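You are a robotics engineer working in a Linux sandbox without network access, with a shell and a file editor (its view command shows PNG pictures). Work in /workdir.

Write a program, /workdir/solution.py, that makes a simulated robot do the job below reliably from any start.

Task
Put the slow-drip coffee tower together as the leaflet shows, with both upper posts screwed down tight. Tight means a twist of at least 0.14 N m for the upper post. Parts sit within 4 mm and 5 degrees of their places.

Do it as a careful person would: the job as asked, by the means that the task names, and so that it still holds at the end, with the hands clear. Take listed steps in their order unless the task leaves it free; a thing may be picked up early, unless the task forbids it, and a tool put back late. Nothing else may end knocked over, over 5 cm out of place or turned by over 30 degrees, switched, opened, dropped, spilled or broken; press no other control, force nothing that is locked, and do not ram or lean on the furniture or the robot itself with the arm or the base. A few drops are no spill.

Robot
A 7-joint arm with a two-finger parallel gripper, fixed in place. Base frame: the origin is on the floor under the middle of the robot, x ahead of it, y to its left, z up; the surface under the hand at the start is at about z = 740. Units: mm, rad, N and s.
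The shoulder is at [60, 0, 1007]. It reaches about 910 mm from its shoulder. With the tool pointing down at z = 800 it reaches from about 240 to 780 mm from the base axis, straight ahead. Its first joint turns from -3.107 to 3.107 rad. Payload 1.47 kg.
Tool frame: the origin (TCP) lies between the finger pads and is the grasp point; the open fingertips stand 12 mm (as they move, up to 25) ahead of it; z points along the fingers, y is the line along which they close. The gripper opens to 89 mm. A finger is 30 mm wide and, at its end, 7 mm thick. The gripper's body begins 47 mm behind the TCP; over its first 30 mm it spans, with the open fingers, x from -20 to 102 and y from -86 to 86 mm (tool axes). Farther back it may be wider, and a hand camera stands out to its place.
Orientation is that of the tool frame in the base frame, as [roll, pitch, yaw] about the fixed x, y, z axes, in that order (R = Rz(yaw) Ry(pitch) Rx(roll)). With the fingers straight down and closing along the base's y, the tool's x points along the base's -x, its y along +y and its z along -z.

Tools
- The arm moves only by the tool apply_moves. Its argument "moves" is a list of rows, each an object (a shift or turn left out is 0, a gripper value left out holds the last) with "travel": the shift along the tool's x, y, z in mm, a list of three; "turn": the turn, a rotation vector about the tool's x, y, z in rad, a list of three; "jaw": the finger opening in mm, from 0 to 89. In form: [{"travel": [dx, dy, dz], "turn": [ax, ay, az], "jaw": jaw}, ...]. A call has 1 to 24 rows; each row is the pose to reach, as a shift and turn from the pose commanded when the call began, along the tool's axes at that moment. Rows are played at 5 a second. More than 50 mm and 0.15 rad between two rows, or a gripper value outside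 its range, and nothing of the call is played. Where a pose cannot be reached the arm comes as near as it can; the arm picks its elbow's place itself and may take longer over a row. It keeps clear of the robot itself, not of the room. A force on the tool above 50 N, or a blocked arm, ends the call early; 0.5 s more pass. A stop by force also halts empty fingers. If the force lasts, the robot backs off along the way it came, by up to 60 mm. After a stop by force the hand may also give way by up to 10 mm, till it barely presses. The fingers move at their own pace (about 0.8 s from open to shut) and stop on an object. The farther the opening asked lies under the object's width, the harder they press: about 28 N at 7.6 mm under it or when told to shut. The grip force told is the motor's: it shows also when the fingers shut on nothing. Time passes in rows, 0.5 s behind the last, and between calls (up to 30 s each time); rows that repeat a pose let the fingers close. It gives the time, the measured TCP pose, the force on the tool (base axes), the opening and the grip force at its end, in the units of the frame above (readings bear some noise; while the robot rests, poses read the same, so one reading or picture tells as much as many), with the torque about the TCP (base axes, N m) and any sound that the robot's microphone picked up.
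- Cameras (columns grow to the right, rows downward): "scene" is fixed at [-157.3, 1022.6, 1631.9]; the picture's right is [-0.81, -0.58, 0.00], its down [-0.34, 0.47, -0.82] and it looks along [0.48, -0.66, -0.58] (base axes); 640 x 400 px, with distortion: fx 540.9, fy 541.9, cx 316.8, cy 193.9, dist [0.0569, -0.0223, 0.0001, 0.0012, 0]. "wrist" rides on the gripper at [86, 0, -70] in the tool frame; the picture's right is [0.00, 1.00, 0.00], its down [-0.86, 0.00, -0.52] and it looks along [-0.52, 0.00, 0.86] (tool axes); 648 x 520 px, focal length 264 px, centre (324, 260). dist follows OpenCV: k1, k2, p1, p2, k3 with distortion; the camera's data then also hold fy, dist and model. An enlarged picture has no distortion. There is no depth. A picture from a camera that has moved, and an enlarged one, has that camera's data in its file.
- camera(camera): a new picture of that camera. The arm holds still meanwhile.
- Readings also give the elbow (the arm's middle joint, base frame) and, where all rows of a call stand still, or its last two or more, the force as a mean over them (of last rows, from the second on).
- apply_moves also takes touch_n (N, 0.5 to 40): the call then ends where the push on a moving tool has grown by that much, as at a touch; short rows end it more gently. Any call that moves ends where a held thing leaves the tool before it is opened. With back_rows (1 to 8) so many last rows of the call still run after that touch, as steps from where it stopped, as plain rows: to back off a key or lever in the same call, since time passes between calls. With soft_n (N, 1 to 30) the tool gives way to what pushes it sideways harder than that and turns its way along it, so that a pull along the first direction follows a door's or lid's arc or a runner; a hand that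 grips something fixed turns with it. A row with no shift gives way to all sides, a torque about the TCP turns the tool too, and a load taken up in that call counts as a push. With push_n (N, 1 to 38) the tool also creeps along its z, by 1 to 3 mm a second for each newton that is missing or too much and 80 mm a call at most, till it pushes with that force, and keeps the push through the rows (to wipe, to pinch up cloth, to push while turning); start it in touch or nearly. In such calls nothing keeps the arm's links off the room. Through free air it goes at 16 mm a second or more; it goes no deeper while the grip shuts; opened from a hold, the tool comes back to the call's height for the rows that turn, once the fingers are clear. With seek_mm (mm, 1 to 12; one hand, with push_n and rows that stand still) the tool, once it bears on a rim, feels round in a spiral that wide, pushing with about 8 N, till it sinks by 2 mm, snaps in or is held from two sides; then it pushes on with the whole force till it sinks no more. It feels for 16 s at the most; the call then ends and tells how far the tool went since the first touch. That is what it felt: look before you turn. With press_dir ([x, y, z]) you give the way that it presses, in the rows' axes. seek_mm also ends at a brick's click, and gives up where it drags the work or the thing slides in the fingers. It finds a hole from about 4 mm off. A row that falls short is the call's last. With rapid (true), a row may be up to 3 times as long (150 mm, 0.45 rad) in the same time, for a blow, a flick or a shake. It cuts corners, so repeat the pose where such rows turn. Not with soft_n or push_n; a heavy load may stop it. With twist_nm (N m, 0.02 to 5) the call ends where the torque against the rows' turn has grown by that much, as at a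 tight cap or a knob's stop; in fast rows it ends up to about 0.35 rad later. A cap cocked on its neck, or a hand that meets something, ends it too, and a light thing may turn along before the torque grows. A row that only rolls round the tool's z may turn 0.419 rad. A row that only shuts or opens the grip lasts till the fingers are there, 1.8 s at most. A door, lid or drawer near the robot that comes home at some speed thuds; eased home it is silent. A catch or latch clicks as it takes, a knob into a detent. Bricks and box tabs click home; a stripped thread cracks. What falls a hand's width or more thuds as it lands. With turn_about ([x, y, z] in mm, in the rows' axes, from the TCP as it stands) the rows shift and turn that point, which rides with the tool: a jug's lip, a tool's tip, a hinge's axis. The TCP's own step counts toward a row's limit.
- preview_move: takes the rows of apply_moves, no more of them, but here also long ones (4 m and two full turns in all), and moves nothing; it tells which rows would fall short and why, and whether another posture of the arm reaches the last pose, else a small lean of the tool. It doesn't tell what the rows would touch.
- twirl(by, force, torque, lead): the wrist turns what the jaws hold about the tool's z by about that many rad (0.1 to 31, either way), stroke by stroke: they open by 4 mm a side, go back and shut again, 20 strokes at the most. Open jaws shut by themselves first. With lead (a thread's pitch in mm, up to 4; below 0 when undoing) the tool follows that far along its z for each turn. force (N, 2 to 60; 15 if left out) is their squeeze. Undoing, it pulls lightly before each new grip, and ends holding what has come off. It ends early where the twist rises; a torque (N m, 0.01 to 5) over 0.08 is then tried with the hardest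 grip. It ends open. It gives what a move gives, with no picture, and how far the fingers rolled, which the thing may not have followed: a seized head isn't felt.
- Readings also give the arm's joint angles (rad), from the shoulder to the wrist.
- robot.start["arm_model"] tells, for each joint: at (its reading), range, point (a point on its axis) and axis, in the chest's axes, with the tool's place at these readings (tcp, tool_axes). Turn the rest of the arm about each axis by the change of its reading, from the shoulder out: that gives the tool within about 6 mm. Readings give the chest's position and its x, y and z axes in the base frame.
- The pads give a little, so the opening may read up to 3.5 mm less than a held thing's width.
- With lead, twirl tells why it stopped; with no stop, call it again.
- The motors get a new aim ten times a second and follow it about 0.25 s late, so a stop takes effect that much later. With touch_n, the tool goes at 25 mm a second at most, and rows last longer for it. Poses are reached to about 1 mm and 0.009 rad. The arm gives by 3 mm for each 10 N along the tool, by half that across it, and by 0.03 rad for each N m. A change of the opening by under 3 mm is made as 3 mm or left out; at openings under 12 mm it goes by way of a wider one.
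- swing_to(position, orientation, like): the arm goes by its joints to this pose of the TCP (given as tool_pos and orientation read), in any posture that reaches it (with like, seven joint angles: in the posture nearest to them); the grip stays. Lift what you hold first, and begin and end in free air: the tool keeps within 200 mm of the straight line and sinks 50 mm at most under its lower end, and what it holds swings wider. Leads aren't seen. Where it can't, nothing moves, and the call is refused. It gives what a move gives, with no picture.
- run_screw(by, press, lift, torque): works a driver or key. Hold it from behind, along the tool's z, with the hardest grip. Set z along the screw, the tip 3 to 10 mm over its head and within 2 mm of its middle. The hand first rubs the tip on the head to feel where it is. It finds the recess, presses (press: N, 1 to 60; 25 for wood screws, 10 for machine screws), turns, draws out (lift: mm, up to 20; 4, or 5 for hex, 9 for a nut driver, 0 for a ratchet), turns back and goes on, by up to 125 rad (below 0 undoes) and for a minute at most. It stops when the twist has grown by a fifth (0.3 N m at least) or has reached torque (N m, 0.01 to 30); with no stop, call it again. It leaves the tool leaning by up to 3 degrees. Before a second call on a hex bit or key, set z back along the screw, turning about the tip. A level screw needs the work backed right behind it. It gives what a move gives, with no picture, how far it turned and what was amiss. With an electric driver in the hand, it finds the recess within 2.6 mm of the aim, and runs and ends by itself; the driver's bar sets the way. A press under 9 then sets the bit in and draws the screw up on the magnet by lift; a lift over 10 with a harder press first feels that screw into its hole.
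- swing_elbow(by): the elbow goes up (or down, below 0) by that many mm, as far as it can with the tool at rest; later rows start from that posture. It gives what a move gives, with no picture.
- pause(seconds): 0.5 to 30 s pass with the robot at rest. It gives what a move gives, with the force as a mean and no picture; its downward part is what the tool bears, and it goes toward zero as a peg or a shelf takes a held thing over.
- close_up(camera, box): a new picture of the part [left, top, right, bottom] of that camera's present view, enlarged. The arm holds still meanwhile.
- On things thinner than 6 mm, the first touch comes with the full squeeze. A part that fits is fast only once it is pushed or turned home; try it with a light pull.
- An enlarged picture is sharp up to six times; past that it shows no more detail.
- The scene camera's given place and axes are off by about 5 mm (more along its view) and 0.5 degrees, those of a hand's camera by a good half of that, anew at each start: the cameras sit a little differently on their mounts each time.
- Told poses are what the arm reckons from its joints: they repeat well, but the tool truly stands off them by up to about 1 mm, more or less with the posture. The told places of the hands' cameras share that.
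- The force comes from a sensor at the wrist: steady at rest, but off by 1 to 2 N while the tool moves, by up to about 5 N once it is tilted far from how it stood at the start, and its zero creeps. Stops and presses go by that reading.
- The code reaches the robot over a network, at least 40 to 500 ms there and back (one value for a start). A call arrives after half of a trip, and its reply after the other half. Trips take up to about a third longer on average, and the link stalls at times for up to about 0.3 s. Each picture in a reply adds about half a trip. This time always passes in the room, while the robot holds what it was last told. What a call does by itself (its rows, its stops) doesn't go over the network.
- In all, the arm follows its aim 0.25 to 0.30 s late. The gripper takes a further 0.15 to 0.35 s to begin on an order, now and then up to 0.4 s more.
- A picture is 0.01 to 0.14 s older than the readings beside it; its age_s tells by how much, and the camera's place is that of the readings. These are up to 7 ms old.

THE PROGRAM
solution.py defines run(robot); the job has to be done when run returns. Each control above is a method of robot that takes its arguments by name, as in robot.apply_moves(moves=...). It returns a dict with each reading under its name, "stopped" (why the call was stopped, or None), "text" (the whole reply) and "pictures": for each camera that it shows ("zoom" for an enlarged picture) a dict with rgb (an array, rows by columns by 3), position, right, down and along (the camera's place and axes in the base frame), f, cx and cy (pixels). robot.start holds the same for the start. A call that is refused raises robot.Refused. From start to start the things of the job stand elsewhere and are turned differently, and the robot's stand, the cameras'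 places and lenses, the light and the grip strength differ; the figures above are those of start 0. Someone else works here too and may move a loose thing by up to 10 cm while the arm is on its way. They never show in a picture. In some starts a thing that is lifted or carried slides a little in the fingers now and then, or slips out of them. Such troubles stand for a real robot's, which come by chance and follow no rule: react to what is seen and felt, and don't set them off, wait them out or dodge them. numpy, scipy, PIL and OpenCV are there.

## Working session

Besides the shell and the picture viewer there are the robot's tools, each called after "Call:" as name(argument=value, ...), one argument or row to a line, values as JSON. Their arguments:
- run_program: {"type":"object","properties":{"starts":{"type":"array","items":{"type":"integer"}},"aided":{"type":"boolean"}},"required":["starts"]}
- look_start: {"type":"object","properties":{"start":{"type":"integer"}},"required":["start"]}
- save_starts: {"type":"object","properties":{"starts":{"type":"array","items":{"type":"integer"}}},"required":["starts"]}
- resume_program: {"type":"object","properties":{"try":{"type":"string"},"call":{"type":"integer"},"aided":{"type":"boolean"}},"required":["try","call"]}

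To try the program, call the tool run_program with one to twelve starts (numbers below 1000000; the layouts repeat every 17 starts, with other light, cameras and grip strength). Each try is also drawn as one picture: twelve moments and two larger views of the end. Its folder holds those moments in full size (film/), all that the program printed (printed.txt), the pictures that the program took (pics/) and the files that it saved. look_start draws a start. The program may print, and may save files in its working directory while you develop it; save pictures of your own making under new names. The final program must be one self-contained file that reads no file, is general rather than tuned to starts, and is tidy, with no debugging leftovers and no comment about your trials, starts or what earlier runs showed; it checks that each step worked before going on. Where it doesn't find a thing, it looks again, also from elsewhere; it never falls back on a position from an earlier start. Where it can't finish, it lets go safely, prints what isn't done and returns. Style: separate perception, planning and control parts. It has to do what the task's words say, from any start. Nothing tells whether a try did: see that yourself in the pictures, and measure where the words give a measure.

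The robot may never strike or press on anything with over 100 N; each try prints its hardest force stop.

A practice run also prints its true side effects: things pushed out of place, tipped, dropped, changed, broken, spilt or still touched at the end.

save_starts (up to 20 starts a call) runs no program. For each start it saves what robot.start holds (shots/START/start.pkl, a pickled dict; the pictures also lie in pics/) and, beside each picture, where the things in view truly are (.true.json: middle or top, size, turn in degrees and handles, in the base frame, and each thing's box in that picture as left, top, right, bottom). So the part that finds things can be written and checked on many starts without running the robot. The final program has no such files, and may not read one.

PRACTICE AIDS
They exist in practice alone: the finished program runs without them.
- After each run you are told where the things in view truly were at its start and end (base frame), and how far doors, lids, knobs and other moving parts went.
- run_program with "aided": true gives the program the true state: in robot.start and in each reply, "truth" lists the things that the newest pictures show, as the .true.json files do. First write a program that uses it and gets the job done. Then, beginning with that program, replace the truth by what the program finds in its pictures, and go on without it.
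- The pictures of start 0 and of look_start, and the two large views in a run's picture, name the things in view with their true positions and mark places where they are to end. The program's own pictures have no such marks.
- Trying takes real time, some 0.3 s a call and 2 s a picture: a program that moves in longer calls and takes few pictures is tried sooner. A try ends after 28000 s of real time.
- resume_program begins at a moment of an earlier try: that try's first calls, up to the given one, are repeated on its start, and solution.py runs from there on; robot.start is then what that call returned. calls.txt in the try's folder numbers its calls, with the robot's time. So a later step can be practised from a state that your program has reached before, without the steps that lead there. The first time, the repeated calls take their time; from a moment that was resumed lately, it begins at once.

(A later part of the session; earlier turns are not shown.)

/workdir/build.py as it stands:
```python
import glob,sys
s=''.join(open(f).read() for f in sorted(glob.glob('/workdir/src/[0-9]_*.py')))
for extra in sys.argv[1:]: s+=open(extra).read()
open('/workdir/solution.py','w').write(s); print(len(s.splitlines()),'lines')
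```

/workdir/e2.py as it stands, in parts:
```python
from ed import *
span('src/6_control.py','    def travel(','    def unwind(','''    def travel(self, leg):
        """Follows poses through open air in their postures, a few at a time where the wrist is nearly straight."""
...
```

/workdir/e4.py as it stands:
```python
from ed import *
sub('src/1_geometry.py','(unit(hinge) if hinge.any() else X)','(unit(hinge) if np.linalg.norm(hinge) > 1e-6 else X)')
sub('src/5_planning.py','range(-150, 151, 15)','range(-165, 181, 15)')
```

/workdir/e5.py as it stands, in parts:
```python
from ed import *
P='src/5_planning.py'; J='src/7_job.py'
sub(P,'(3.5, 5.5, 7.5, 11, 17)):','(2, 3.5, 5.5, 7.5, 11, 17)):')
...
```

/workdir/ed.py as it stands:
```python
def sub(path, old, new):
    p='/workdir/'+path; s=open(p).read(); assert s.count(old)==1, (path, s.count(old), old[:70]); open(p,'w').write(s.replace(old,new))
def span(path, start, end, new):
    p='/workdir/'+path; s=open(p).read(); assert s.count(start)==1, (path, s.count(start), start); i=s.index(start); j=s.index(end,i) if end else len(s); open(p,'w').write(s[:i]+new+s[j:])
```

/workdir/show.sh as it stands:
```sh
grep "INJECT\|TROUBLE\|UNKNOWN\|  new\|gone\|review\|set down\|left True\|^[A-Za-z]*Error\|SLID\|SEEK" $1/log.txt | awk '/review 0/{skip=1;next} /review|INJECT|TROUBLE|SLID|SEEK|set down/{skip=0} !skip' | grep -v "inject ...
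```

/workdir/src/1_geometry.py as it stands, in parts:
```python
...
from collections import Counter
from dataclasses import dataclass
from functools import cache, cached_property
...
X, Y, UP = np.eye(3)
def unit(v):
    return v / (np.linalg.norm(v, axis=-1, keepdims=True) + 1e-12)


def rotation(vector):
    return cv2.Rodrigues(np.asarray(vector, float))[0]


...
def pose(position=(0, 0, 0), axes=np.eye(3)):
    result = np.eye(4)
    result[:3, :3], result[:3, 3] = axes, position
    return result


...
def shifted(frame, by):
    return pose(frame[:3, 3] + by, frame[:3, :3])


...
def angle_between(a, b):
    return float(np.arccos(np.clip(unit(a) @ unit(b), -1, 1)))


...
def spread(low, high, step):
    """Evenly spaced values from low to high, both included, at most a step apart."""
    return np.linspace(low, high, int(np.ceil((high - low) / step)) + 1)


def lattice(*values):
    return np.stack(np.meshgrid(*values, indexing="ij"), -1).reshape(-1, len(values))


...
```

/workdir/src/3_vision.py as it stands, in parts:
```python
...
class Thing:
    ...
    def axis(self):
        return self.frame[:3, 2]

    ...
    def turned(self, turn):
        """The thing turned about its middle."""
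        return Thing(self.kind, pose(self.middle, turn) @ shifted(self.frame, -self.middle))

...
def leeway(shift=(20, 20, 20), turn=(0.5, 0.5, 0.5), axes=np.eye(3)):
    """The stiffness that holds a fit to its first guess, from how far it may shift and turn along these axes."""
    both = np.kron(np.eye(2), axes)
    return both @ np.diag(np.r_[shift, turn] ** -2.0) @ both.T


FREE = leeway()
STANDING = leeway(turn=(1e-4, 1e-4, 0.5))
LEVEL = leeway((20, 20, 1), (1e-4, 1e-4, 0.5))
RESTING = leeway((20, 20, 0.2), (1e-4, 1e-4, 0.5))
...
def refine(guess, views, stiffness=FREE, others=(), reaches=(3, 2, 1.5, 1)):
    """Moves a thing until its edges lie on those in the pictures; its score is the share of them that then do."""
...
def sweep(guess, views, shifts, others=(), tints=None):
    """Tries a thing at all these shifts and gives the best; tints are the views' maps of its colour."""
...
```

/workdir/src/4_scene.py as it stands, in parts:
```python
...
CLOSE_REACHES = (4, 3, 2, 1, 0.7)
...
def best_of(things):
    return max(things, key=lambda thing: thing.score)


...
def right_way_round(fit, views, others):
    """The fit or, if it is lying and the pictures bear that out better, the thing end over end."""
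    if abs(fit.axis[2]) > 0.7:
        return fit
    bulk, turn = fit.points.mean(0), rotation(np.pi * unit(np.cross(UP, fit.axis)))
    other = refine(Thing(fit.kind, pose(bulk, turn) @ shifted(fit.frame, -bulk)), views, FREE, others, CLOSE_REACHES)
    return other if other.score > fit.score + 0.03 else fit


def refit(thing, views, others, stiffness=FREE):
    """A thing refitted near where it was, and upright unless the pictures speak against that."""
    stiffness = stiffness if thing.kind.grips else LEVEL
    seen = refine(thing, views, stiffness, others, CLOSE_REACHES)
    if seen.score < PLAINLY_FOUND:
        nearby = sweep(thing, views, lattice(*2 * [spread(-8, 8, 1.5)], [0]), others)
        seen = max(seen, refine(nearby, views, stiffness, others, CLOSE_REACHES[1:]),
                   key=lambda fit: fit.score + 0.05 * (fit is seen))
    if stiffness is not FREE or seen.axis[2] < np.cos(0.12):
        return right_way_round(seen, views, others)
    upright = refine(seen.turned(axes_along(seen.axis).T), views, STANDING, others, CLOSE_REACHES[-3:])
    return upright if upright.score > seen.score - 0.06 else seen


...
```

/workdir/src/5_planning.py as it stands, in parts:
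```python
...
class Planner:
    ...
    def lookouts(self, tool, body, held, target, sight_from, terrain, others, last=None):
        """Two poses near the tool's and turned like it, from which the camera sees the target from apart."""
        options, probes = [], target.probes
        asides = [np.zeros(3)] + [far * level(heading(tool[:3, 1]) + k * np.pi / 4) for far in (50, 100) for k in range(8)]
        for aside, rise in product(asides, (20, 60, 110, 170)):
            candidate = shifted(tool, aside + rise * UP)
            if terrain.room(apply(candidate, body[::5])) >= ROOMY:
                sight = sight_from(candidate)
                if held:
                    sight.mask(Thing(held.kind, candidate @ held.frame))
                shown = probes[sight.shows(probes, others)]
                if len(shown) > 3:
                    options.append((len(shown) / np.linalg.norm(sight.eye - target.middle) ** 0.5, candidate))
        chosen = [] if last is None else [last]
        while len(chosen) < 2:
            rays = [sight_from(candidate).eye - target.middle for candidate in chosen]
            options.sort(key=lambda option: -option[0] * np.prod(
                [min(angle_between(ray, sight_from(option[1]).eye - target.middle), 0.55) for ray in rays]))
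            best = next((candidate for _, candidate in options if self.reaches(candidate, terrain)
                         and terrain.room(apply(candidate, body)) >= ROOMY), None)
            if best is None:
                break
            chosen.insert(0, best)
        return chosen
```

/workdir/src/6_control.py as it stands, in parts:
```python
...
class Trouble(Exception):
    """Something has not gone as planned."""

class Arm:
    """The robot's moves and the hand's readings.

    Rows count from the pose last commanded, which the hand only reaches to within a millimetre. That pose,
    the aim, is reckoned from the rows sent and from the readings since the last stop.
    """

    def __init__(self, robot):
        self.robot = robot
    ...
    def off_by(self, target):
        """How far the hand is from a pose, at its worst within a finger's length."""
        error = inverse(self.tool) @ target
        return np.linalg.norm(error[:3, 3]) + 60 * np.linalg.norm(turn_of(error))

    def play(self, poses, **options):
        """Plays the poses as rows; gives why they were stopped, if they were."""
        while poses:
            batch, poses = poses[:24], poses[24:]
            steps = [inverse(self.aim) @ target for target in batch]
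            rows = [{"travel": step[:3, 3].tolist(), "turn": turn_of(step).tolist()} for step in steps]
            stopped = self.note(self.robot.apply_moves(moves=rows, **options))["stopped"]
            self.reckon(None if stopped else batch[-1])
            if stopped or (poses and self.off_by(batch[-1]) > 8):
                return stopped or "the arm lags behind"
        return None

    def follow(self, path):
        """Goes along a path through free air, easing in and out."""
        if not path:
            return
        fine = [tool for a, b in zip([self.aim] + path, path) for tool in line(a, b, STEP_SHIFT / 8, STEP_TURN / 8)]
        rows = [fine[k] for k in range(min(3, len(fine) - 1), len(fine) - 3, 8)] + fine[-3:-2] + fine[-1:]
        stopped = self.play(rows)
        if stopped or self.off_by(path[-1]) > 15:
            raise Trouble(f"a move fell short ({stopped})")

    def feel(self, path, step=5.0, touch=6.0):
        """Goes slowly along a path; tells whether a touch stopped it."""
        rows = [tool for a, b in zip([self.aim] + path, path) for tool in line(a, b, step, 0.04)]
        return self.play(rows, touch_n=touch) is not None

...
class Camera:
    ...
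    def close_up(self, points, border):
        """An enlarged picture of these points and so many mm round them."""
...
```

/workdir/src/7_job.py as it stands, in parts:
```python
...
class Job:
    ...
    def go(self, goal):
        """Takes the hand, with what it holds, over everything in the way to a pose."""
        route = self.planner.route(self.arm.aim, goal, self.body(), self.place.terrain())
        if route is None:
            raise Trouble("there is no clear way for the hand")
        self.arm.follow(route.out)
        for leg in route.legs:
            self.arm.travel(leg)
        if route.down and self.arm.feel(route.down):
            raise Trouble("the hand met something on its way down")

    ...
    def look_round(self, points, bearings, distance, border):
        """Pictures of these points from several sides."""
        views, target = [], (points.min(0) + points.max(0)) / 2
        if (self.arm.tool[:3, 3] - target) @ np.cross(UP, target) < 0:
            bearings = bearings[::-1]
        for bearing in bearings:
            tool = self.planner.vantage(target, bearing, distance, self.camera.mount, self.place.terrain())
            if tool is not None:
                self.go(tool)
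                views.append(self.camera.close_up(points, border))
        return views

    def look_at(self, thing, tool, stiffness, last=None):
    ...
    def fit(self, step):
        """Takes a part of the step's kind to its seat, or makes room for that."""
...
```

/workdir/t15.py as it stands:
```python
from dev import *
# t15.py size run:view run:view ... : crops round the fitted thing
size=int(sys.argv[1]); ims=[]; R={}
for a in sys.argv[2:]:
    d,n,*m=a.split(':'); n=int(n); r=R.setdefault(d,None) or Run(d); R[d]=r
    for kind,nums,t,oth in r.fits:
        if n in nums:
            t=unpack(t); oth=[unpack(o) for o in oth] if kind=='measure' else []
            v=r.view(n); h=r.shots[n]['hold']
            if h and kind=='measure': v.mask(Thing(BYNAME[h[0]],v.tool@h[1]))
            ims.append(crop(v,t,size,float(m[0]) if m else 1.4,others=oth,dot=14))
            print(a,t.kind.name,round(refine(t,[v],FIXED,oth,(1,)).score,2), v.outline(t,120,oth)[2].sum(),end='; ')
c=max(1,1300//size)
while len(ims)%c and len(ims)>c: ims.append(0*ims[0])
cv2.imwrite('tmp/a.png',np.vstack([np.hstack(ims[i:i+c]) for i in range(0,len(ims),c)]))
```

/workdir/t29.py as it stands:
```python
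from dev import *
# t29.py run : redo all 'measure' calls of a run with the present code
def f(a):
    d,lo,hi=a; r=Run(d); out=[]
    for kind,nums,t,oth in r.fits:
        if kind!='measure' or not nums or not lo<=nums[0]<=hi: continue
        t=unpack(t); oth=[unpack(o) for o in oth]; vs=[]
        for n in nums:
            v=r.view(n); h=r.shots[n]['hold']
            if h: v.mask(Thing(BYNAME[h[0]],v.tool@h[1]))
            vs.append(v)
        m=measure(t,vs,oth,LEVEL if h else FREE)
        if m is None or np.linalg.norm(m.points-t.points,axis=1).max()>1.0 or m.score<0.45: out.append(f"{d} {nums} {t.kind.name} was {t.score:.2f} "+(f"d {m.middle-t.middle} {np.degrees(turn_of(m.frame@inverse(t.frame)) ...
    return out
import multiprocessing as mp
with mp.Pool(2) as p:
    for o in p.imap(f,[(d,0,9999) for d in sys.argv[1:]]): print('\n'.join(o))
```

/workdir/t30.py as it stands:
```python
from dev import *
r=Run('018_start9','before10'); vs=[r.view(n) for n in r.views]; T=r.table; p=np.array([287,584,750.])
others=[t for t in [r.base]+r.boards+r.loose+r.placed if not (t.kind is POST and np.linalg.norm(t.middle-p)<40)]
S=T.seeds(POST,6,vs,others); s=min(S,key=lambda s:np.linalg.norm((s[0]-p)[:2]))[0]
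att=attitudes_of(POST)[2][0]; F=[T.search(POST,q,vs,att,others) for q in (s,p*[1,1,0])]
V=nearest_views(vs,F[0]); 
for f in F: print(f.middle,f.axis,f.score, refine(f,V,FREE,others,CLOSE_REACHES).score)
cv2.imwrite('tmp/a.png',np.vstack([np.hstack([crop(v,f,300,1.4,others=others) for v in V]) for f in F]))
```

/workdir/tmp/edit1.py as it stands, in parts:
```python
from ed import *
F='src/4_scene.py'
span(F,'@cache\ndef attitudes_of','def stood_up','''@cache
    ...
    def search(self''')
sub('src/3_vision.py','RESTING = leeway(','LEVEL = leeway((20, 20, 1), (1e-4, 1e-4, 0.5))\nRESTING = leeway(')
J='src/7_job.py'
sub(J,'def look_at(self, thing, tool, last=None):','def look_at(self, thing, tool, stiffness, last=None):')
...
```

View /workdir/tmp/a.png

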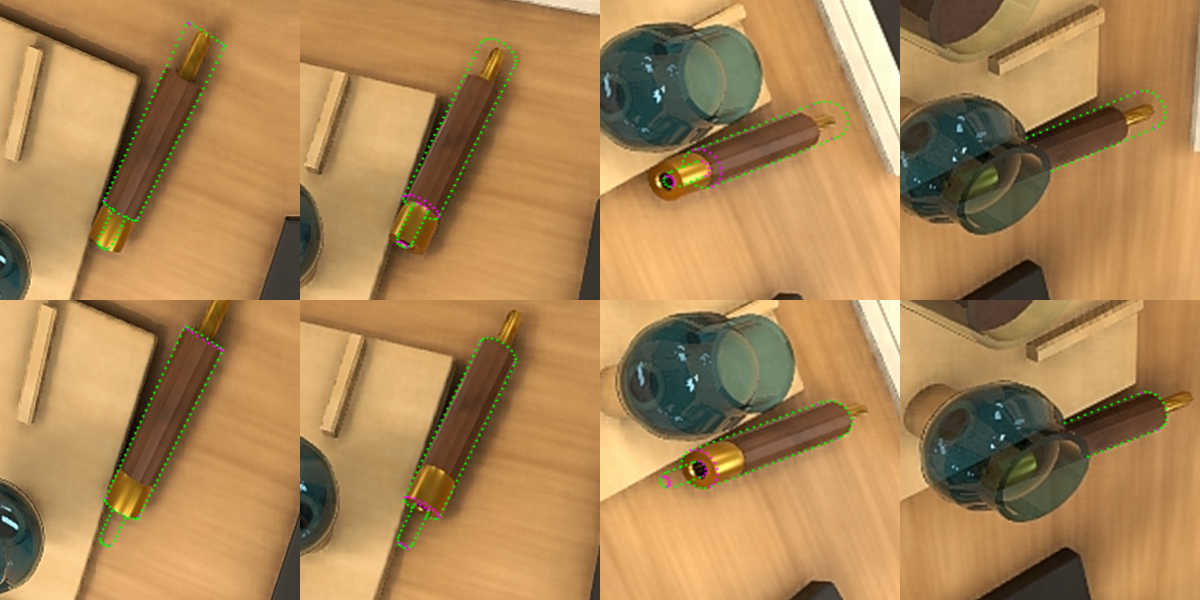

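```bash
cd /workdir && cat > tmp/e.py <<'EOF'
from ed import *
F='src/4_scene.py'
span(F,'''    bulk, turn = fit.points''','''    return other if other.score''','''    other = fit.turned(rotation(np.pi * unit(np.cross(UP, fit.axis))))
    slides = spread(-0.5, 0.5, 1.5 / fit.kind.shape.radius)[:, None] * fit.kind.shape.radius * fit.axis
    other = refine(sweep(other, views, slides, others), views, FREE, others, CLOSE_REACHES)
''')
EOF
PYTHONPATH=. python3 tmp/e.py; python3 t30.py; python3 t15.py 320 018_start9:258:1.0 018_start9:259:1.0 018_start9:267:1.0 018_start9:268:1.0 018_start9:276:1.0 018_start9:277:1.0 018_start9:256:1.0 018_start9:257:1.0; grep -n -B6 -A3 "fell short (None)" runs/018_start9/log.txt | cut -c1-220 | head -40
```

```text
[291.07 579.44 749.13] [ 0.8   0.61 -0.01] 0.6600343479107501 0.6592415706132746
[291.07 579.44 749.11] [ 0.8   0.61 -0.01] 0.6600221344882454 0.6613249058210415
018_start9:258:1.0 base 0.28 15.0; 018_start9:259:1.0 base 0.05 7.0; 018_start9:267:1.0 base 0.17 16.5; 018_start9:268:1.0 base 0.16 16.5; 018_start9:276:1.0 base 0.37 15.5; 018_start9:277:1.0 base 0.34 13.5; 018_start9:256:1.0 post 0.39 80.5; 018_start9:257:1.0 post 0.39 73.5; 138-[1417 260 c563]     swing True [-0.52  1.03  2.41  2.69 -1.07  0.92  0.74] [ 0.13  0.52  1.72  2.72 -0.79  0.8   0.54]
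139-[1418 260 c564]     swing True [-0.52  1.03  2.41  2.69 -1.07  0.92  0.74] [ 0.45  0.26  1.38  2.73 -0.65  0.74  0.44]
140-[1424 260 c565]     swing True [-0.52  1.03  2.41  2.69 -1.07  0.92  0.74] [ 0.78  0.01  1.03  2.75 -0.51  0.68  0.34]
141-[1425 260 c566]     swing True [ 1.56 -0.77  0.19  2.78  0.19  0.52 -0.15] [ 1.1  -0.25  0.69  2.76 -0.36  0.62  0.24]
142-[1436 287 c573] review 11 views 138-169 base [303.87 386.45 739.37] mount [-0.61 -0.31  0.35] missing ['post']
143-[1523 290 c603]   NOTE: None ["out of reach, approached as far as the arm can: row 2 (row 2: the arm would meet the robot's body; short by 8.0 mm and 0.017 rad)"] [0.3, -1.6, 1.4] [-105.2, 470.6, 1036.4] 0.0
144:[1523 290 c603] TROUBLE a move fell short (None) [-105.2  470.6 1036.4] 0.0
145-[1546 311 c614] review 13 views 181-184 base [304.13 386.11 739.59] mount [-0.61 -0.31  0.35] missing ['post']
146-[1628 341 c643] review 14 views 185-196 base [303.85 386.45 739.75] mount [-0.61 -0.31  0.35] missing ['post']
147-[1704 343 c667]     swing True [-0.15 -0.07  0.49  2.29 -0.88  0.19  0.7 ] [ 0.35 -0.06  0.    2.28 -0.94  0.23  0.74]
--
152-[1849 348 c740]     swing True [-0.48  1.06  2.39  2.69 -1.1   0.96  0.77] [ 0.26  0.45  1.59  2.72 -0.76  0.81  0.53]
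153-[1853 348 c741]     swing True [-0.48  1.06  2.39  2.69 -1.1   0.96  0.77] [ 0.63  0.15  1.19  2.74 -0.59  0.73  0.41]
154-[1854 348 c742]     swing True [ 1.56 -0.77  0.2   2.78  0.2   0.52 -0.16] [ 1.01 -0.15  0.8   2.75 -0.42  0.66  0.28]
155-[1856 348 c743]     swing True [ 1.56 -0.77  0.2   2.78  0.2   0.52 -0.16] [ 1.38 -0.46  0.4   2.77 -0.25  0.58  0.16]
156-[1866 377 c749] review 15 views 197-228 base [303.53 386.49 739.71] mount [-0.61 -0.31  0.35] missing ['post']
157-[1953 380 c779]   NOTE: None ["out of reach, approached as far as the arm can: row 2 (row 2: the arm would meet the robot's body; short by 8.0 mm and 0.017 rad)"] [0.3, -1.2, 0.8] [-104.9, 468.7, 1036.8] 0.0
158:[1953 380 c779] TROUBLE a move fell short (None) [-104.9  468.7 1036.8] 0.0
159-[1977 403 c790] review 17 views 240-243 base [304.03 386.23 739.85] mount [-0.61 -0.31  0.35] missing ['post']
160-[2060 432 c819] review 18 views 244-255 base [303.82 386.59 739.65] mount [-0.61 -0.31  0.35] missing []
161-[2060 432 c819]     new post [287.3 584.6 749.8] tilt 89.7 score 0.44
```

View /workdir/tmp/a.png

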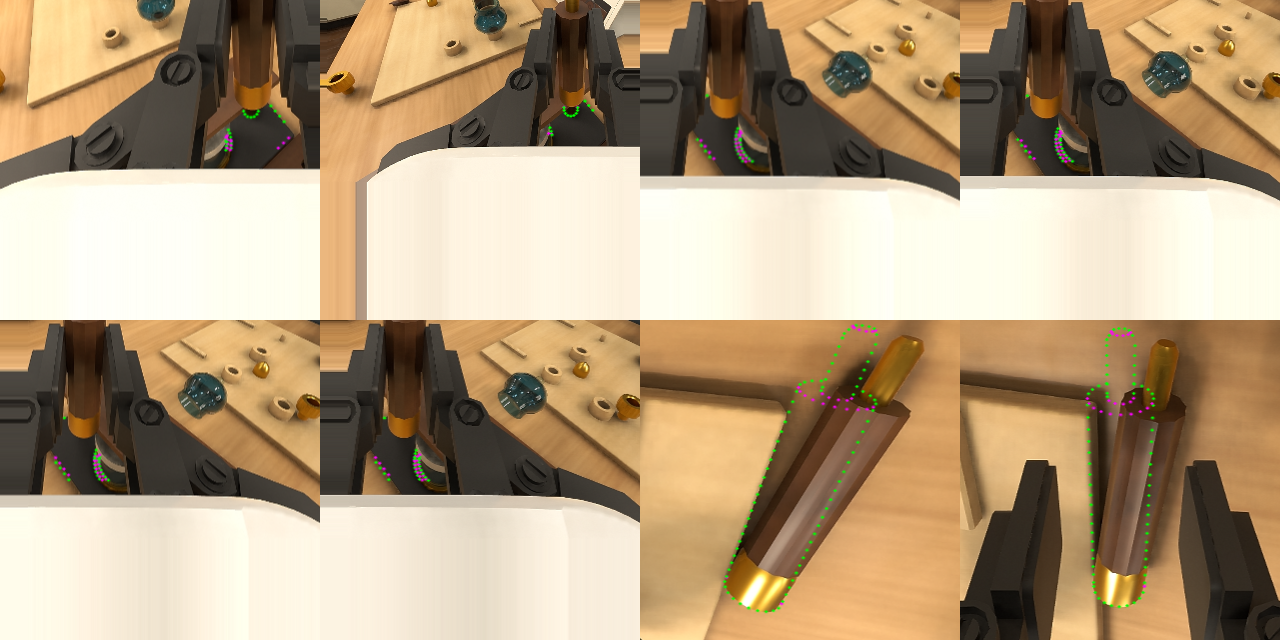

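```bash
cd /workdir && cat > tmp/e.py <<'EOF'
from ed import *
F='src/4_scene.py'
span(F,'''        nearby = sweep(thing, views''','''        seen = max(seen''','''        yaws = (0, -0.08, 0.08, -0.16, 0.16) if stiffness is FREE else (0,)
        shifts = lattice(*2 * [spread(-8, 8, 1.5)], [0])
        nearby = best_of([sweep(thing.turned(rotation(yaw * UP)), views, shifts, others) for yaw in yaws])
''')
sub(F,'''        yaws = (0, -0.08, 0.08, -0.16, 0.16) if stiffness is FREE else (0,)
''','''        yaws = (0,) if stiffness is not FREE or thing.kind.round and thing.axis[2] > 0.99 else (0, -0.08, 0.08, -0.16, 0.16)
''')
sub('src/3_vision.py','LEVEL = leeway((20, 20, 1), (1e-4, 1e-4, 0.5))','LEVEL = leeway((4, 4, 1), (1e-4, 1e-4, 0.02))')
P='src/5_planning.py'
sub(P,'''        """Two poses near the tool's and turned like it, from which the camera sees the target from apart."""
        options, probes = [], target.probes
''','''        """Two poses near the tool's, turned like it or more steeply, from which the camera sees the target from apart."""
        options, probes, lean = [], target.probes, angle_between(tool[:3, 2], -UP)
        steeper = [rotation(unit(np.cross(tool[:3, 2], -UP)) * (lean - 0.35))] if lean > 0.6 else []
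''')
sub(P,'''        for aside, rise in product(asides, (20, 60, 110, 170)):
            candidate = shifted(tool, aside + rise * UP)
''','''        for turn, aside, rise in product([np.eye(3)] + steeper, asides, (20, 60, 110, 170)):
            candidate = pose(tool[:3, 3] + aside + rise * UP, turn @ tool[:3, :3])
''')
C='src/6_control.py'
sub(C,'''class Arm:''','''class OutOfReach(Trouble):
    """The arm could not go all the way, though nothing stopped it."""


class Arm:''')
sub(C,'''        if stopped or self.off_by(path[-1]) > 15:
            raise Trouble(f"a move fell short ({stopped})")
''','''        if stopped:
            raise Trouble(f"a move was stopped ({stopped})")
        if self.off_by(path[-1]) > 15:
            raise OutOfReach("a move fell short")
''')
sub(C,'''                return stopped or "the arm lags behind"
''','''                return stopped
''')
J='src/7_job.py'
sub(J,'''            if tool is not None:
                self.go(tool)
                views.append(self.camera.close_up(points, border))
''','''            if tool is not None:
                with suppress(OutOfReach):
                    self.go(tool)
                views.append(self.camera.close_up(points, border))
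''')
sub(J,'''            raise Trouble("there is no clear way for the hand")''','''            raise OutOfReach("there is no clear way for the hand")''')
sub('src/1_geometry.py','from dataclasses','from contextlib import suppress\nfrom dataclasses')
EOF
PYTHONPATH=. python3 tmp/e.py; grep -n "self.play\|arm.play" src/*.py; timeout 550 python3 t29.py 018_start9 018_start10
```

```text
src/6_control.py:62:        stopped = self.play(rows)
src/6_control.py:71:        return self.play(rows, touch_n=touch) is not None
src/7_job.py:295:            self.arm.play([backed_off(self.arm.aim, 1.5)])
018_start9 [256, 257] post was 0.41 d [ 3.67 -5.06 -0.47] [-0.1  0.1 -7.4] 0.72
018_start9 [258, 259] base was 0.00 None
018_start9 [267, 268] base was 0.00 d [ 0.38 -0.86 -0.04] [-0.  -0.  -0.3] 0.36
018_start9 [276, 277] base was 0.43 d [-0.12 -0.08  0.  ] [0. 0. 0.] 0.38
018_start9 [325, 326] cylinder was 0.00 d [-3.53  0.39  2.07] [-0.  0. -0.] 0.72
018_start9 [334, 335] cylinder was 0.00 d [-3.57  0.35  1.72] [-0.  0. -0.] 0.74
018_start9 [343, 344] cylinder was 0.00 d [-3.37  0.42  1.88] [-0. -0.  0.] 0.74
018_start9 [352, 353] cylinder was 0.00 d [-3.51  0.42  1.98] [-0. -0. -0.] 0.67
018_start10 [70, 71] base was 0.45 d [-0.02 -0.01 -0.02] [0. 0. 0.] 0.45
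018_start10 [127, 128] base was 0.45 d [ 0.01 -0.04 -0.01] [ 0.  0. -0.] 0.44
```

```bash
cd /workdir && cat > tmp/e.py <<'EOF'
from ed import *
C='src/6_control.py'
sub(C,'''        """Goes slowly along a path; tells whether a touch stopped it."""''','''        """Goes slowly along a path; tells whether it was stopped short of the end, as by a touch."""''')
sub(C,'return self.play(rows, touch_n=touch) is not None','return self.play(rows, touch_n=touch) is not None or self.off_by(path[-1]) > 8')
sub('src/7_job.py','''                    self.go(tool)
                views.append(''','''                    self.go(tool)
                    views.append(''')
EOF
PYTHONPATH=. python3 tmp/e.py; bash show.sh runs/018_start10 | head -60; grep -n "gone lid" -B3 -A6 runs/018_start*/log.txt | cut -c1-170 | head -30
```

```text
[345] review 1 views 24-55 missing ['server']
[437] review 2 views 56-67 missing ['server']
[508] TROUBLE no server is to be found [427.2 381.9 839.3] 65.5
[528] review 4 views 75-78 missing ['server']
[613] new server [199.1 436.1 770.2] tilt 26.6 score 0.53
[717] INJECT funnel [599.3, 106.5, 879.3]
[745] new funnel [599. 106.7 759.2] tilt 0.0 score 0.80
[782] SLID 108 d [0.34 0.01 3.25] [ 0. 0.2 -0. ] score 0.78
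[1378] set down [566.46 299.32 762.34] [-0.51 0.86 0. ]
[1381] INJECT cylinder [767.1, 102.8, 911.8]
[1416] new cylinder [785.1 105. 783.7] tilt 179.7 score 0.58
[1474] set down [566.46 299.32 762.34] [-0.51 0.86 0. ]
[1486] SLID 158 d [-1. 0.57 2.94] [ 0. -0.7 0. ] score 0.73
[1577] set down [561.89 294.78 762.34] [-0.51 0.86 0. ]
[1578] SLID 165 d [-1.13 0.02 1.71] [-0. -0.9 0. ] score 0.68
[1783] INJECT spreader [658.6, 294.6, 931.1]
[1816] new spreader [656.5 292.6 763.3] tilt 0.0 score 0.64
[1889] INJECT shelf [712.2, 289.8, 899.9]
[1922] new shelf [757.2 244. 762.2] tilt 0.0 score 0.69
[2002] SLID 214 d [-1.36 0.32 1.52] [-0. 1.5 0. ] score 0.76
[2043] INJECT valve [448.0, 408.7, 1044.8]
[2072] review 17 views 219-222 missing ['lid']
[2072] new valve [422.3 442.4 769.3] tilt 0.0 score 0.59
[2072] gone lid [223. 578.2 763.9] tilt 0.0 score 0.65
[2165] new lid [223.3 578. 764.3] tilt 0.0 score 0.69
[2231] SLID 239 d [-0.99 -0.47 1.85] [-0. -1.1 -0. ] score 0.72
[2318] SEEK 10.0 to [2.51 1.13 0.52] 18.5
[2491] INJECT lid [223.5, 578.5, 889.8]
[2528] new lid [223.2 575.4 764.3] tilt 0.0 score 0.69
[2582] INJECT lid [658.1, 127.4, 890.5]
[2619] new lid [676. 123. 764.3] tilt 0.0 score 0.70
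runs/018_start10/log.txt-217-[2047 764 c812] TROUBLE a move fell short (injected slipped) [ 448.   408.7 1044.8] 0.0
runs/018_start10/log.txt-218-[2072 794 c825] review 17 views 219-222 base [455.88 416.62 740.24] mount [ 1.28 -1.52 -2.86] missing ['lid']
runs/018_start10/log.txt-219-[2072 794 c825]     new valve [422.3 442.4 769.3] tilt 0.0 score 0.59
runs/018_start10/log.txt:220:[2072 794 c825]     gone lid [223.  578.2 763.9] tilt 0.0 score 0.65
runs/018_start10/log.txt-221-[2165 801 c859] review 18 views 223-234 base [456.07 416.57 740.08] mount [ 1.28 -1.52 -2.86] missing []
runs/018_start10/log.txt-222-[2165 801 c859]     new lid [223.3 578.  764.3] tilt 0.0 score 0.69
runs/018_start10/log.txt-223-[2165 801 c859] STEP valve 45.0
runs/018_start10/log.txt-224-[2165 806 c859]   take valve [422.7 442.6 769.2] tilt 0.0 score 0.53 costs 3.6 4.5 1.3 foot [-33.85   0.    36.9 ] ax [ 0.87  0.   -0.5 ]
runs/018_start10/log.txt-225-[2190 806 c868]     measure valve [235, 236] d [-0.61 -0.57 -1.39] [-0. -0.  0.] score 0.65
runs/018_start10/log.txt-226-[2197 806 c871]     taken 22.8
```

```bash
cd /workdir && python3 build.py debug.py && python3 -c "
import ast;ast.parse(open('solution.py').read())"
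```

```text
2123 lines
```

Call:
run_program(
  starts=[11,12,13,14,15,16],
  aided=true,
)

```text
start 11: the program ran to its end; ended at 2059 s after 998 calls; force stops 0; side effects: none; picture: runs/019_start11/film.png
truly, at the start (base frame, mm): tower base middle [470.0, 111.0, 793.0], turned -94.0 degrees; drip server middle [347.0, 315.0, 772.0], turned -90.0 degrees; server funnel middle [280.0, 438.0, 749.0], turned -72.0 degrees; grounds cylinder middle [487.0, 400.0, 786.0], turned -90.0 degrees; drip spreader middle [442.0, 548.0, 753.0], turned 100.0 degrees; drip valve middle [364.0, 372.0, 767.0], turned 92.0 degrees; water globe middle [487.0, 315.0, 790.0], turned -90.0 degrees; globe lid middle [417.0, 400.0, 764.0], turned -90.0 degrees; post finial middle [372.0, 505.0, 762.0], turned -107.0 degrees; tower shelf middle [560.0, 400.0, 762.0], turned -90.0 degrees; drip server middle [347.0, -115.0, 772.0], turned -90.0 degrees; server funnel middle [458.0, -371.0, 749.0], turned 161.0 degrees; grounds cylinder middle [516.0, -139.0, 774.0], turned 3.0 degrees; drip spreader middle [389.0, -271.0, 763.0], turned 68.0 degrees; drip valve middle [497.0, -91.0, 767.0], turned -24.0 degrees; water globe middle [358.0, -18.0, 774.0], turned -61.0 degrees
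truly, at the end (base frame, mm): tower base middle [470.0, 110.0, 793.0], turned -94.0 degrees; drip server middle [474.0, 156.0, 774.0], turned -90.0 degrees; server funnel middle [473.0, 155.0, 799.0], turned -74.0 degrees; grounds cylinder middle [474.0, 156.0, 851.0], turned -104.0 degrees; drip spreader middle [474.0, 156.0, 886.0], turned 88.0 degrees; drip valve middle [474.0, 156.0, 927.0], turned 71.0 degrees; water globe middle [474.0, 157.0, 966.0], turned 156.0 degrees; globe lid middle [474.0, 157.0, 1007.0], turned -111.0 degrees; post finial middle [478.0, 219.0, 938.0], turned -122.0 degrees; tower shelf middle [471.0, 111.0, 829.0], turned -94.0 degrees; drip server middle [469.0, 66.0, 774.0], turned 0.0 degrees; server funnel middle [469.0, 67.0, 799.0], turned 73.0 degrees; grounds cylinder middle [467.0, 67.0, 851.0], turned -87.0 degrees; drip spreader middle [467.0, 67.0, 886.0], turned 125.0 degrees; drip valve middle [469.0, 66.0, 927.0], turned -21.0 degrees; water globe middle [469.0, 66.0, 966.0], turned -131.0 degrees
The tower is complete.
3 troubles

start 12: the program ran to its end; ended at 1313 s after 652 calls; force stops 0; side effects: none; picture: runs/019_start12/film.png
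truly, at the start (base frame, mm): tower base middle [487.0, -19.0, 793.0], turned 21.0 degrees; drip server middle [331.0, 403.0, 762.0], turned -56.0 degrees; server funnel middle [358.0, 276.0, 757.0], turned 169.0 degrees; grounds cylinder middle [542.0, 282.0, 786.0], turned -92.0 degrees; drip spreader middle [489.0, 373.0, 763.0], turned -76.0 degrees; drip valve middle [345.0, 204.0, 757.0], turned -122.0 degrees; water globe middle [504.0, 206.0, 784.0], turned 90.0 degrees; globe lid middle [472.0, 284.0, 764.0], turned -92.0 degrees; post finial middle [398.0, 484.0, 752.0], turned 101.0 degrees; tower shelf middle [615.0, 280.0, 762.0], turned -92.0 degrees; drip server middle [395.0, -154.0, 768.0], turned -106.0 degrees; server funnel middle [397.0, -374.0, 759.0], turned -1.0 degrees; grounds cylinder middle [537.0, -300.0, 786.0], turned -90.0 degrees; drip spreader middle [431.0, -470.0, 753.0], turned 119.0 degrees; drip valve middle [509.0, -152.0, 757.0], turned -145.0 degrees; water globe middle [537.0, -215.0, 790.0], turned -90.0 degrees
truly, at the end (base frame, mm): tower base middle [487.0, -17.0, 793.0], turned 21.0 degrees; drip server middle [528.0, -1.0, 774.0], turned -125.0 degrees; server funnel middle [445.0, -34.0, 799.0], turned 161.0 degrees; grounds cylinder middle [529.0, -1.0, 851.0], turned -135.0 degrees; drip spreader middle [446.0, -34.0, 886.0], turned -120.0 degrees; drip valve middle [529.0, -1.0, 927.0], turned -161.0 degrees; water globe middle [529.0, -1.0, 966.0], turned 89.0 degrees; globe lid middle [447.0, -35.0, 1007.0], turned -123.0 degrees; post finial middle [587.0, 21.0, 938.0], turned -157.0 degrees; tower shelf middle [487.0, -18.0, 922.0], turned -159.0 degrees; drip server middle [446.0, -34.0, 774.0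], turned -16.0 degrees; server funnel middle [529.0, -1.0, 799.0], turned 49.0 degrees; grounds cylinder middle [446.0, -34.0, 851.0], turned -36.0 degrees; drip spreader middle [529.0, -2.0, 886.0], turned 72.0 degrees; drip valve middle [445.0, -34.0, 927.0], turned -107.0 degrees; water globe middle [446.0, -34.0, 966.0], turned -63.0 degrees
The tower is complete.
0 troubles

start 13: the program ran to its end; ended at 1835 s after 773 calls; force stops 0; side effects: none; picture: runs/019_start13/film.png
truly, at the start (base frame, mm): tower base middle [385.0, 467.0, 793.0], turned -40.0 degrees; drip server middle [-79.0, 609.0, 762.0], turned -136.0 degrees; server funnel middle [104.0, 588.0, 759.0], turned -150.0 degrees; grounds cylinder middle [167.0, 663.0, 786.0], turned -45.0 degrees; drip spreader middle [6.0, 699.0, 759.0], turned 153.0 degrees; drip valve middle [178.0, 553.0, 769.0], turned -45.0 degrees; water globe middle [227.0, 603.0, 790.0], turned -45.0 degrees; globe lid middle [101.0, 460.0, 759.0], turned 131.0 degrees; post finial middle [60.0, 798.0, 752.0], turned 94.0 degrees; tower shelf middle [219.0, 714.0, 762.0], turned -45.0 degrees; drip server middle [411.0, 198.0, 772.0], turned 35.0 degrees; server funnel middle [493.0, 139.0, 759.0], turned -45.0 degrees; grounds cylinder middle [631.0, 50.0, 774.0], turned -88.0 degrees; drip spreader middle [553.0, 79.0, 763.0], turned -45.0 degrees; drip valve middle [379.0, 267.0, 757.0], turned 137.0 degrees; water globe middle [532.0, 299.0, 790.0], turned -45.0 degrees
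truly, at the end (base frame, mm): tower base middle [385.0, 467.0, 793.0], turned -40.0 degrees; drip server middle [351.0, 496.0, 774.0], turned 169.0 degrees; server funnel middle [351.0, 496.0, 799.0], turned -166.0 degrees; grounds cylinder middle [420.0, 440.0, 851.0], turned -20.0 degrees; drip spreader middle [351.0, 499.0, 886.0], turned -150.0 degrees; drip valve middle [351.0, 498.0, 927.0], turned -52.0 degrees; water globe middle [351.0, 499.0, 966.0], turned -48.0 degrees; globe lid middle [352.0, 499.0, 1007.0], turned 144.0 degrees; post finial middle [302.0, 538.0, 938.0], turned 64.0 degrees; tower shelf middle [385.0, 468.0, 829.0], turned -40.0 degrees; drip server middle [420.0, 439.0, 774.0], turned 36.0 degrees; server funnel middle [419.0, 437.0, 799.0], turned -28.0 degrees; grounds cylinder middle [351.0, 498.0, 851.0], turned 22.0 degrees; drip spreader middle [420.0, 441.0, 886.0], turned -9.0 degrees; drip valve middle [421.0, 439.0, 927.0], turned 138.0 degrees; water globe middle [421.0, 439.0, 966.0], turned -29.0 degrees
The tower is complete.
1 troubles

start 14: the program ran to its end; ended at 1532 s after 732 calls; force stops 0; side effects: none; picture: runs/019_start14/film.png
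truly, at the start (base frame, mm): tower base middle [481.0, -17.0, 793.0], turned -149.0 degrees; drip server middle [298.0, 208.0, 769.0], turned -80.0 degrees; server funnel middle [347.0, 300.0, 759.0], turned -90.0 degrees; grounds cylinder middle [487.0, 300.0, 786.0], turned -90.0 degrees; drip spreader middle [505.0, 468.0, 753.0], turned -118.0 degrees; drip valve middle [294.0, 357.0, 757.0], turned 159.0 degrees; water globe middle [487.0, 215.0, 790.0], turned -90.0 degrees; globe lid middle [417.0, 300.0, 764.0], turned -90.0 degrees; post finial middle [364.0, 458.0, 752.0], turned 136.0 degrees; tower shelf middle [560.0, 300.0, 762.0], turned -90.0 degrees; drip server middle [335.0, -194.0, 772.0], turned 125.0 degrees; server funnel middle [347.0, -300.0, 759.0], turned -90.0 degrees; grounds cylinder middle [481.0, -336.0, 784.0], turned 92.0 degrees; drip spreader middle [418.0, -369.0, 763.0], turned 142.0 degrees; drip valve middle [425.0, -251.0, 767.0], turned 153.0 degrees; water globe middle [445.0, -181.0, 784.0], turned -146.0 degrees
truly, at the end (base frame, mm): tower base middle [482.0, -17.0, 793.0], turned -149.0 degrees; drip server middle [521.0, 6.0, 774.0], turned 144.0 degrees; server funnel middle [521.0, 6.0, 799.0], turned -108.0 degrees; grounds cylinder middle [522.0, 6.0, 851.0], turned -132.0 degrees; drip spreader middle [522.0, 6.0, 886.0], turned -25.0 degrees; drip valve middle [521.0, 5.0, 927.0], turned 103.0 degrees; water globe middle [521.0, 5.0, 966.0], turned -111.0 degrees; globe lid middle [445.0, -41.0, 1007.0], turned -146.0 degrees; post finial middle [575.0, 38.0, 938.0], turned 163.0 degrees; tower shelf middle [482.0, -18.0, 922.0], turned -149.0 degrees; drip server middle [444.0, -41.0, 774.0], turned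 170.0 degrees; server funnel middle [443.0, -41.0, 799.0], turned -48.0 degrees; grounds cylinder middle [444.0, -40.0, 851.0], turned 153.0 degrees; drip spreader middle [444.0, -40.0, 886.0], turned 175.0 degrees; drip valve middle [444.0, -41.0, 927.0], turned -156.0 degrees; water globe middle [444.0, -41.0, 966.0], turned -127.0 degrees
The tower is complete.
2 troubles

start 15: the program ran to its end; ended at 1407 s after 675 calls; force stops 0; side effects: none; picture: runs/019_start15/film.png
truly, at the start (base frame, mm): tower base middle [395.0, 422.0, 793.0], turned 74.0 degrees; drip server middle [117.0, 506.0, 772.0], turned 14.0 degrees; server funnel middle [-28.0, 551.0, 749.0], turned -65.0 degrees; grounds cylinder middle [185.0, 682.0, 775.0], turned -157.0 degrees; drip spreader middle [43.0, 630.0, 763.0], turned 99.0 degrees; drip valve middle [171.0, 466.0, 767.0], turned -2.0 degrees; water globe middle [274.0, 571.0, 790.0], turned -42.0 degrees; globe lid middle [164.0, 576.0, 764.0], turned -42.0 degrees; post finial middle [97.0, 715.0, 752.0], turned 101.0 degrees; tower shelf middle [261.0, 683.0, 762.0], turned -43.0 degrees; drip server middle [409.0, 189.0, 769.0], turned 130.0 degrees; server funnel middle [560.0, 124.0, 759.0], turned 128.0 degrees; grounds cylinder middle [627.0, 203.0, 786.0], turned -45.0 degrees; drip spreader middle [766.0, 105.0, 753.0], turned -24.0 degrees; drip valve middle [515.0, 309.0, 757.0], turned -168.0 degrees; water globe middle [567.0, 263.0, 790.0], turned -45.0 degrees
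truly, at the end (base frame, mm): tower base middle [395.0, 423.0, 793.0], turned 74.0 degrees; drip server middle [408.0, 467.0, 774.0], turned -46.0 degrees; server funnel middle [408.0, 467.0, 799.0], turned -88.0 degrees; grounds cylinder middle [408.0, 466.0, 851.0], turned 83.0 degrees; drip spreader middle [385.0, 381.0, 886.0], turned 54.0 degrees; drip valve middle [407.0, 466.0, 927.0], turned -149.0 degrees; water globe middle [408.0, 466.0, 966.0], turned -58.0 degrees; globe lid middle [384.0, 381.0, 1007.0], turned -69.0 degrees; post finial middle [424.0, 527.0, 938.0], turned 26.0 degrees; tower shelf middle [396.0, 423.0, 922.0], turned -106.0 degrees; drip server middle [383.0, 379.0, 774.0], turned -125.0 degrees; server funnel middle [383.0, 380.0, 799.0], turned 165.0 degrees; grounds cylinder middle [384.0, 380.0, 851.0], turned 9.0 degrees; drip spreader middle [408.0, 465.0, 886.0], turned -72.0 degrees; drip valve middle [383.0, 380.0, 927.0], turned -114.0 degrees; water globe middle [383.0, 381.0, 966.0], turned -26.0 degrees
The tower is complete.
1 troubles

start 16: the program ran to its end; ended at 1444 s after 629 calls; force stops 0; side effects: none; picture: runs/019_start16/film.png
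truly, at the start (base frame, mm): tower base middle [418.0, 403.0, 793.0], turned -138.0 degrees; drip server middle [223.0, 425.0, 772.0], turned 96.0 degrees; server funnel middle [122.0, 472.0, 759.0], turned -125.0 degrees; grounds cylinder middle [238.0, 592.0, 786.0], turned -45.0 degrees; drip spreader middle [31.0, 587.0, 758.0], turned -15.0 degrees; drip valve middle [236.0, 512.0, 767.0], turned -140.0 degrees; water globe middle [298.0, 532.0, 790.0], turned -45.0 degrees; globe lid middle [189.0, 542.0, 764.0], turned -45.0 degrees; post finial middle [174.0, 606.0, 762.0], turned 149.0 degrees; tower shelf middle [290.0, 644.0, 762.0], turned -45.0 degrees; drip server middle [462.0, 110.0, 769.0], turned -180.0 degrees; server funnel middle [637.0, 60.0, 759.0], turned -70.0 degrees; grounds cylinder middle [602.0, 137.0, 784.0], turned 127.0 degrees; drip spreader middle [752.0, 59.0, 760.0], turned 89.0 degrees; drip valve middle [454.0, 217.0, 757.0], turned -179.0 degrees; water globe middle [608.0, 233.0, 790.0], turned -45.0 degrees
truly, at the end (base frame, mm): tower base middle [418.0, 403.0, 793.0], turned -138.0 degrees; drip server middle [386.0, 374.0, 774.0], turned 70.0 degrees; server funnel middle [386.0, 373.0, 799.0], turned -149.0 degrees; grounds cylinder middle [386.0, 374.0, 851.0], turned -86.0 degrees; drip spreader middle [386.0, 375.0, 886.0], turned -58.0 degrees; drip valve middle [453.0, 434.0, 927.0], turned -161.0 degrees; water globe middle [385.0, 374.0, 966.0], turned -50.0 degrees; globe lid middle [385.0, 375.0, 1007.0], turned -78.0 degrees; post finial middle [337.0, 332.0, 938.0], turned 116.0 degrees; tower shelf middle [419.0, 403.0, 829.0], turned -138.0 degrees; drip server middle [453.0, 433.0, 774.0],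 turned -147.0 degrees; server funnel middle [451.0, 432.0, 799.0], turned -5.0 degrees; grounds cylinder middle [453.0, 434.0, 851.0], turned -170.0 degrees; drip spreader middle [454.0, 435.0, 886.0], turned -39.0 degrees; drip valve middle [385.0, 374.0, 927.0], turned -157.0 degrees; water globe middle [454.0, 434.0, 966.0], turned -32.0 degrees
The tower is complete.
0 troubles
```

```bash
cd /workdir; for s in 11 13 14 15; do echo "== $s"; bash show.sh runs/019_start$s | head -16; done
```

```text
== 11
[244] TROUBLE a funnel is not where it was [279.4 438.5 799.5] 68.5
[262] new funnel [269.5 506.9 749.3] tilt 0.0 score 0.75
[262] gone funnel [279.3 438.5 749.2] tilt 0.0 score 0.79
[1052] SLID 123 d [-1.56 -0.7 1.54] [-0.1 1.3 -0. ] score 0.79
[1286] TROUBLE a globe has slipped out of the fingers [ 423.1 162.4 1008.4] 52.5
[1305] review 4 views 158-161 missing ['globe']
[1305] UNKNOWN water globe [500.0, 9.0, 1039.0] -178.0 15
[1305] UNKNOWN water globe [389.0, -14.0, 967.0] 175.0 8
[1305] UNKNOWN water globe [271.0, 253.0, 967.0] -127.0 15
[1305] UNKNOWN water globe [360.0, 288.0, 988.0] -137.0 17
[1364] review 5 views 162-173 missing ['globe']
[1364] UNKNOWN water globe [536.0, -42.0, 1065.0] 174.0 18
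[1364] UNKNOWN water globe [356.0, 28.0, 1031.0] -169.0 18
[1364] UNKNOWN water globe [203.0, -260.0, 1031.0] 113.0 13
[1364] UNKNOWN water globe [362.0, -371.0, 1065.0] 130.0 15
[1364] UNKNOWN water globe [520.0, -64.0, 1065.0] 174.0 15
== 13
[380] new finial [ 60.3 797.7 752.5] tilt 0.0 score 0.79
[444] TROUBLE a server is not where it was [-77.9 609.1 826.3] 65.9
[478] new server [-102.9 664.6 762.5] tilt 0.0 score 0.60
[478] gone server [-78.7 609. 762. ] tilt 0.0 score 0.61
[1123] SLID 118 d [-0.49 -0.38 3. ] [-0. -0.4 -0. ] score 0.73
[1182] SLID 125 d [-4. -0.59 15.03] [-0. -0.4 -0. ] score 0.74
[1308] SLID 139 d [ 1.62 -0.21 2.14] [ 0. -0.3 -0. ] score 0.86
[1421] SLID 153 d [-1.47 -0.46 1.85] [-0.1 1.2 0. ] score 0.78
== 14
[328] TROUBLE a funnel is not where it was [346.8 299.6 809.4] 67.5
[345] new funnel [371.7 223.8 759.1] tilt 0.0 score 0.85
[345] gone funnel [347.1 300.1 759. ] tilt 0.0 score 0.82
[794] SLID 87 d [-0.57 0.65 3.03] [-0. 0.4 -0. ] score 0.74
[1173] TROUBLE a move was stopped (stopped in row 4: the held thing left the tool; the commanded pose is now t
[1194] new finial [378.6 446.5 749.7] tilt 90.4 score 0.59
[1234] set down [ 391.93 -342.27 754.94] [0.32 0.38 0.87]
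[1316] SLID 156 d [-0.52 0.02 2.41] [-0. -2.3 -0. ] score 0.78
== 15
[813] SLID 88 d [-2.81 -0.12 2.28] [ 0. -12.7 0. ] score 0.72
[1040] TROUBLE a valve is not where it was [171.4 467.4 829.2] 35.8
[1060] new valve [165.1 545.1 762.4] tilt 93.0 score 0.60
[1060] gone valve [171. 466.5 767.3] tilt 0.0 score 0.66
[1100] SLID 129 d [-0.97 -0.06 1.83] [-0. -2.4 -0. ] score 0.82
```

```bash
cd /workdir && grep "TRUE" runs/019_start13/log.txt | head -24 | cut -c1-120; grep -c TRUE runs/019_start*/log.txt; grep -h "Traceback" -A3 runs/019_start*/log.txt | head -10 | cut -c1-300
```

```text
[1827 178 c772]     TRUE tower base [-0.4  1.1 52.9] 0
[1827 178 c772]     TRUE drip server [44.2  1.  33.9] 0
[1827 178 c772]     TRUE server funnel [44.2  1.  58.9] 0
[1827 178 c772]     TRUE grounds cylinder [-44.6  -1.  110.9] 0
[1827 178 c772]     TRUE drip spreader [ 46.2  -1.3 145.9] 0
[1827 178 c772]     TRUE drip valve [ 45.5  -0.5 186.9] 0
[1827 178 c772]     TRUE water globe [ 46.2  -1.3 225.9] 0
[1827 178 c772]     TRUE globe lid [ 45.4  -1.9 266.9] 0
[1827 178 c772]     TRUE post finial [108.8   0.7 197.9] 0
[1827 178 c772]     TRUE tower shelf [ 0.2  0.3 88.9] 0
[1827 178 c772]     TRUE drip server [-45.2  -0.2  33.9] 0
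[1827 178 c772]     TRUE server funnel [-45.8   2.   58.9] 0
[1827 178 c772]     TRUE grounds cylinder [ 45.5  -0.5 110.9] 0
[1827 178 c772]     TRUE drip spreader [-44.   -1.7 145.9] 0
[1827 178 c772]     TRUE drip valve [-46.   -0.8 186.9] 0
[1827 178 c772]     TRUE water globe [-46.   -0.8 225.9] 0
runs/019_start11/log.txt:16
runs/019_start12/log.txt:16
runs/019_start13/log.txt:16
runs/019_start14/log.txt:16
runs/019_start15/log.txt:16
runs/019_start16/log.txt:16
```

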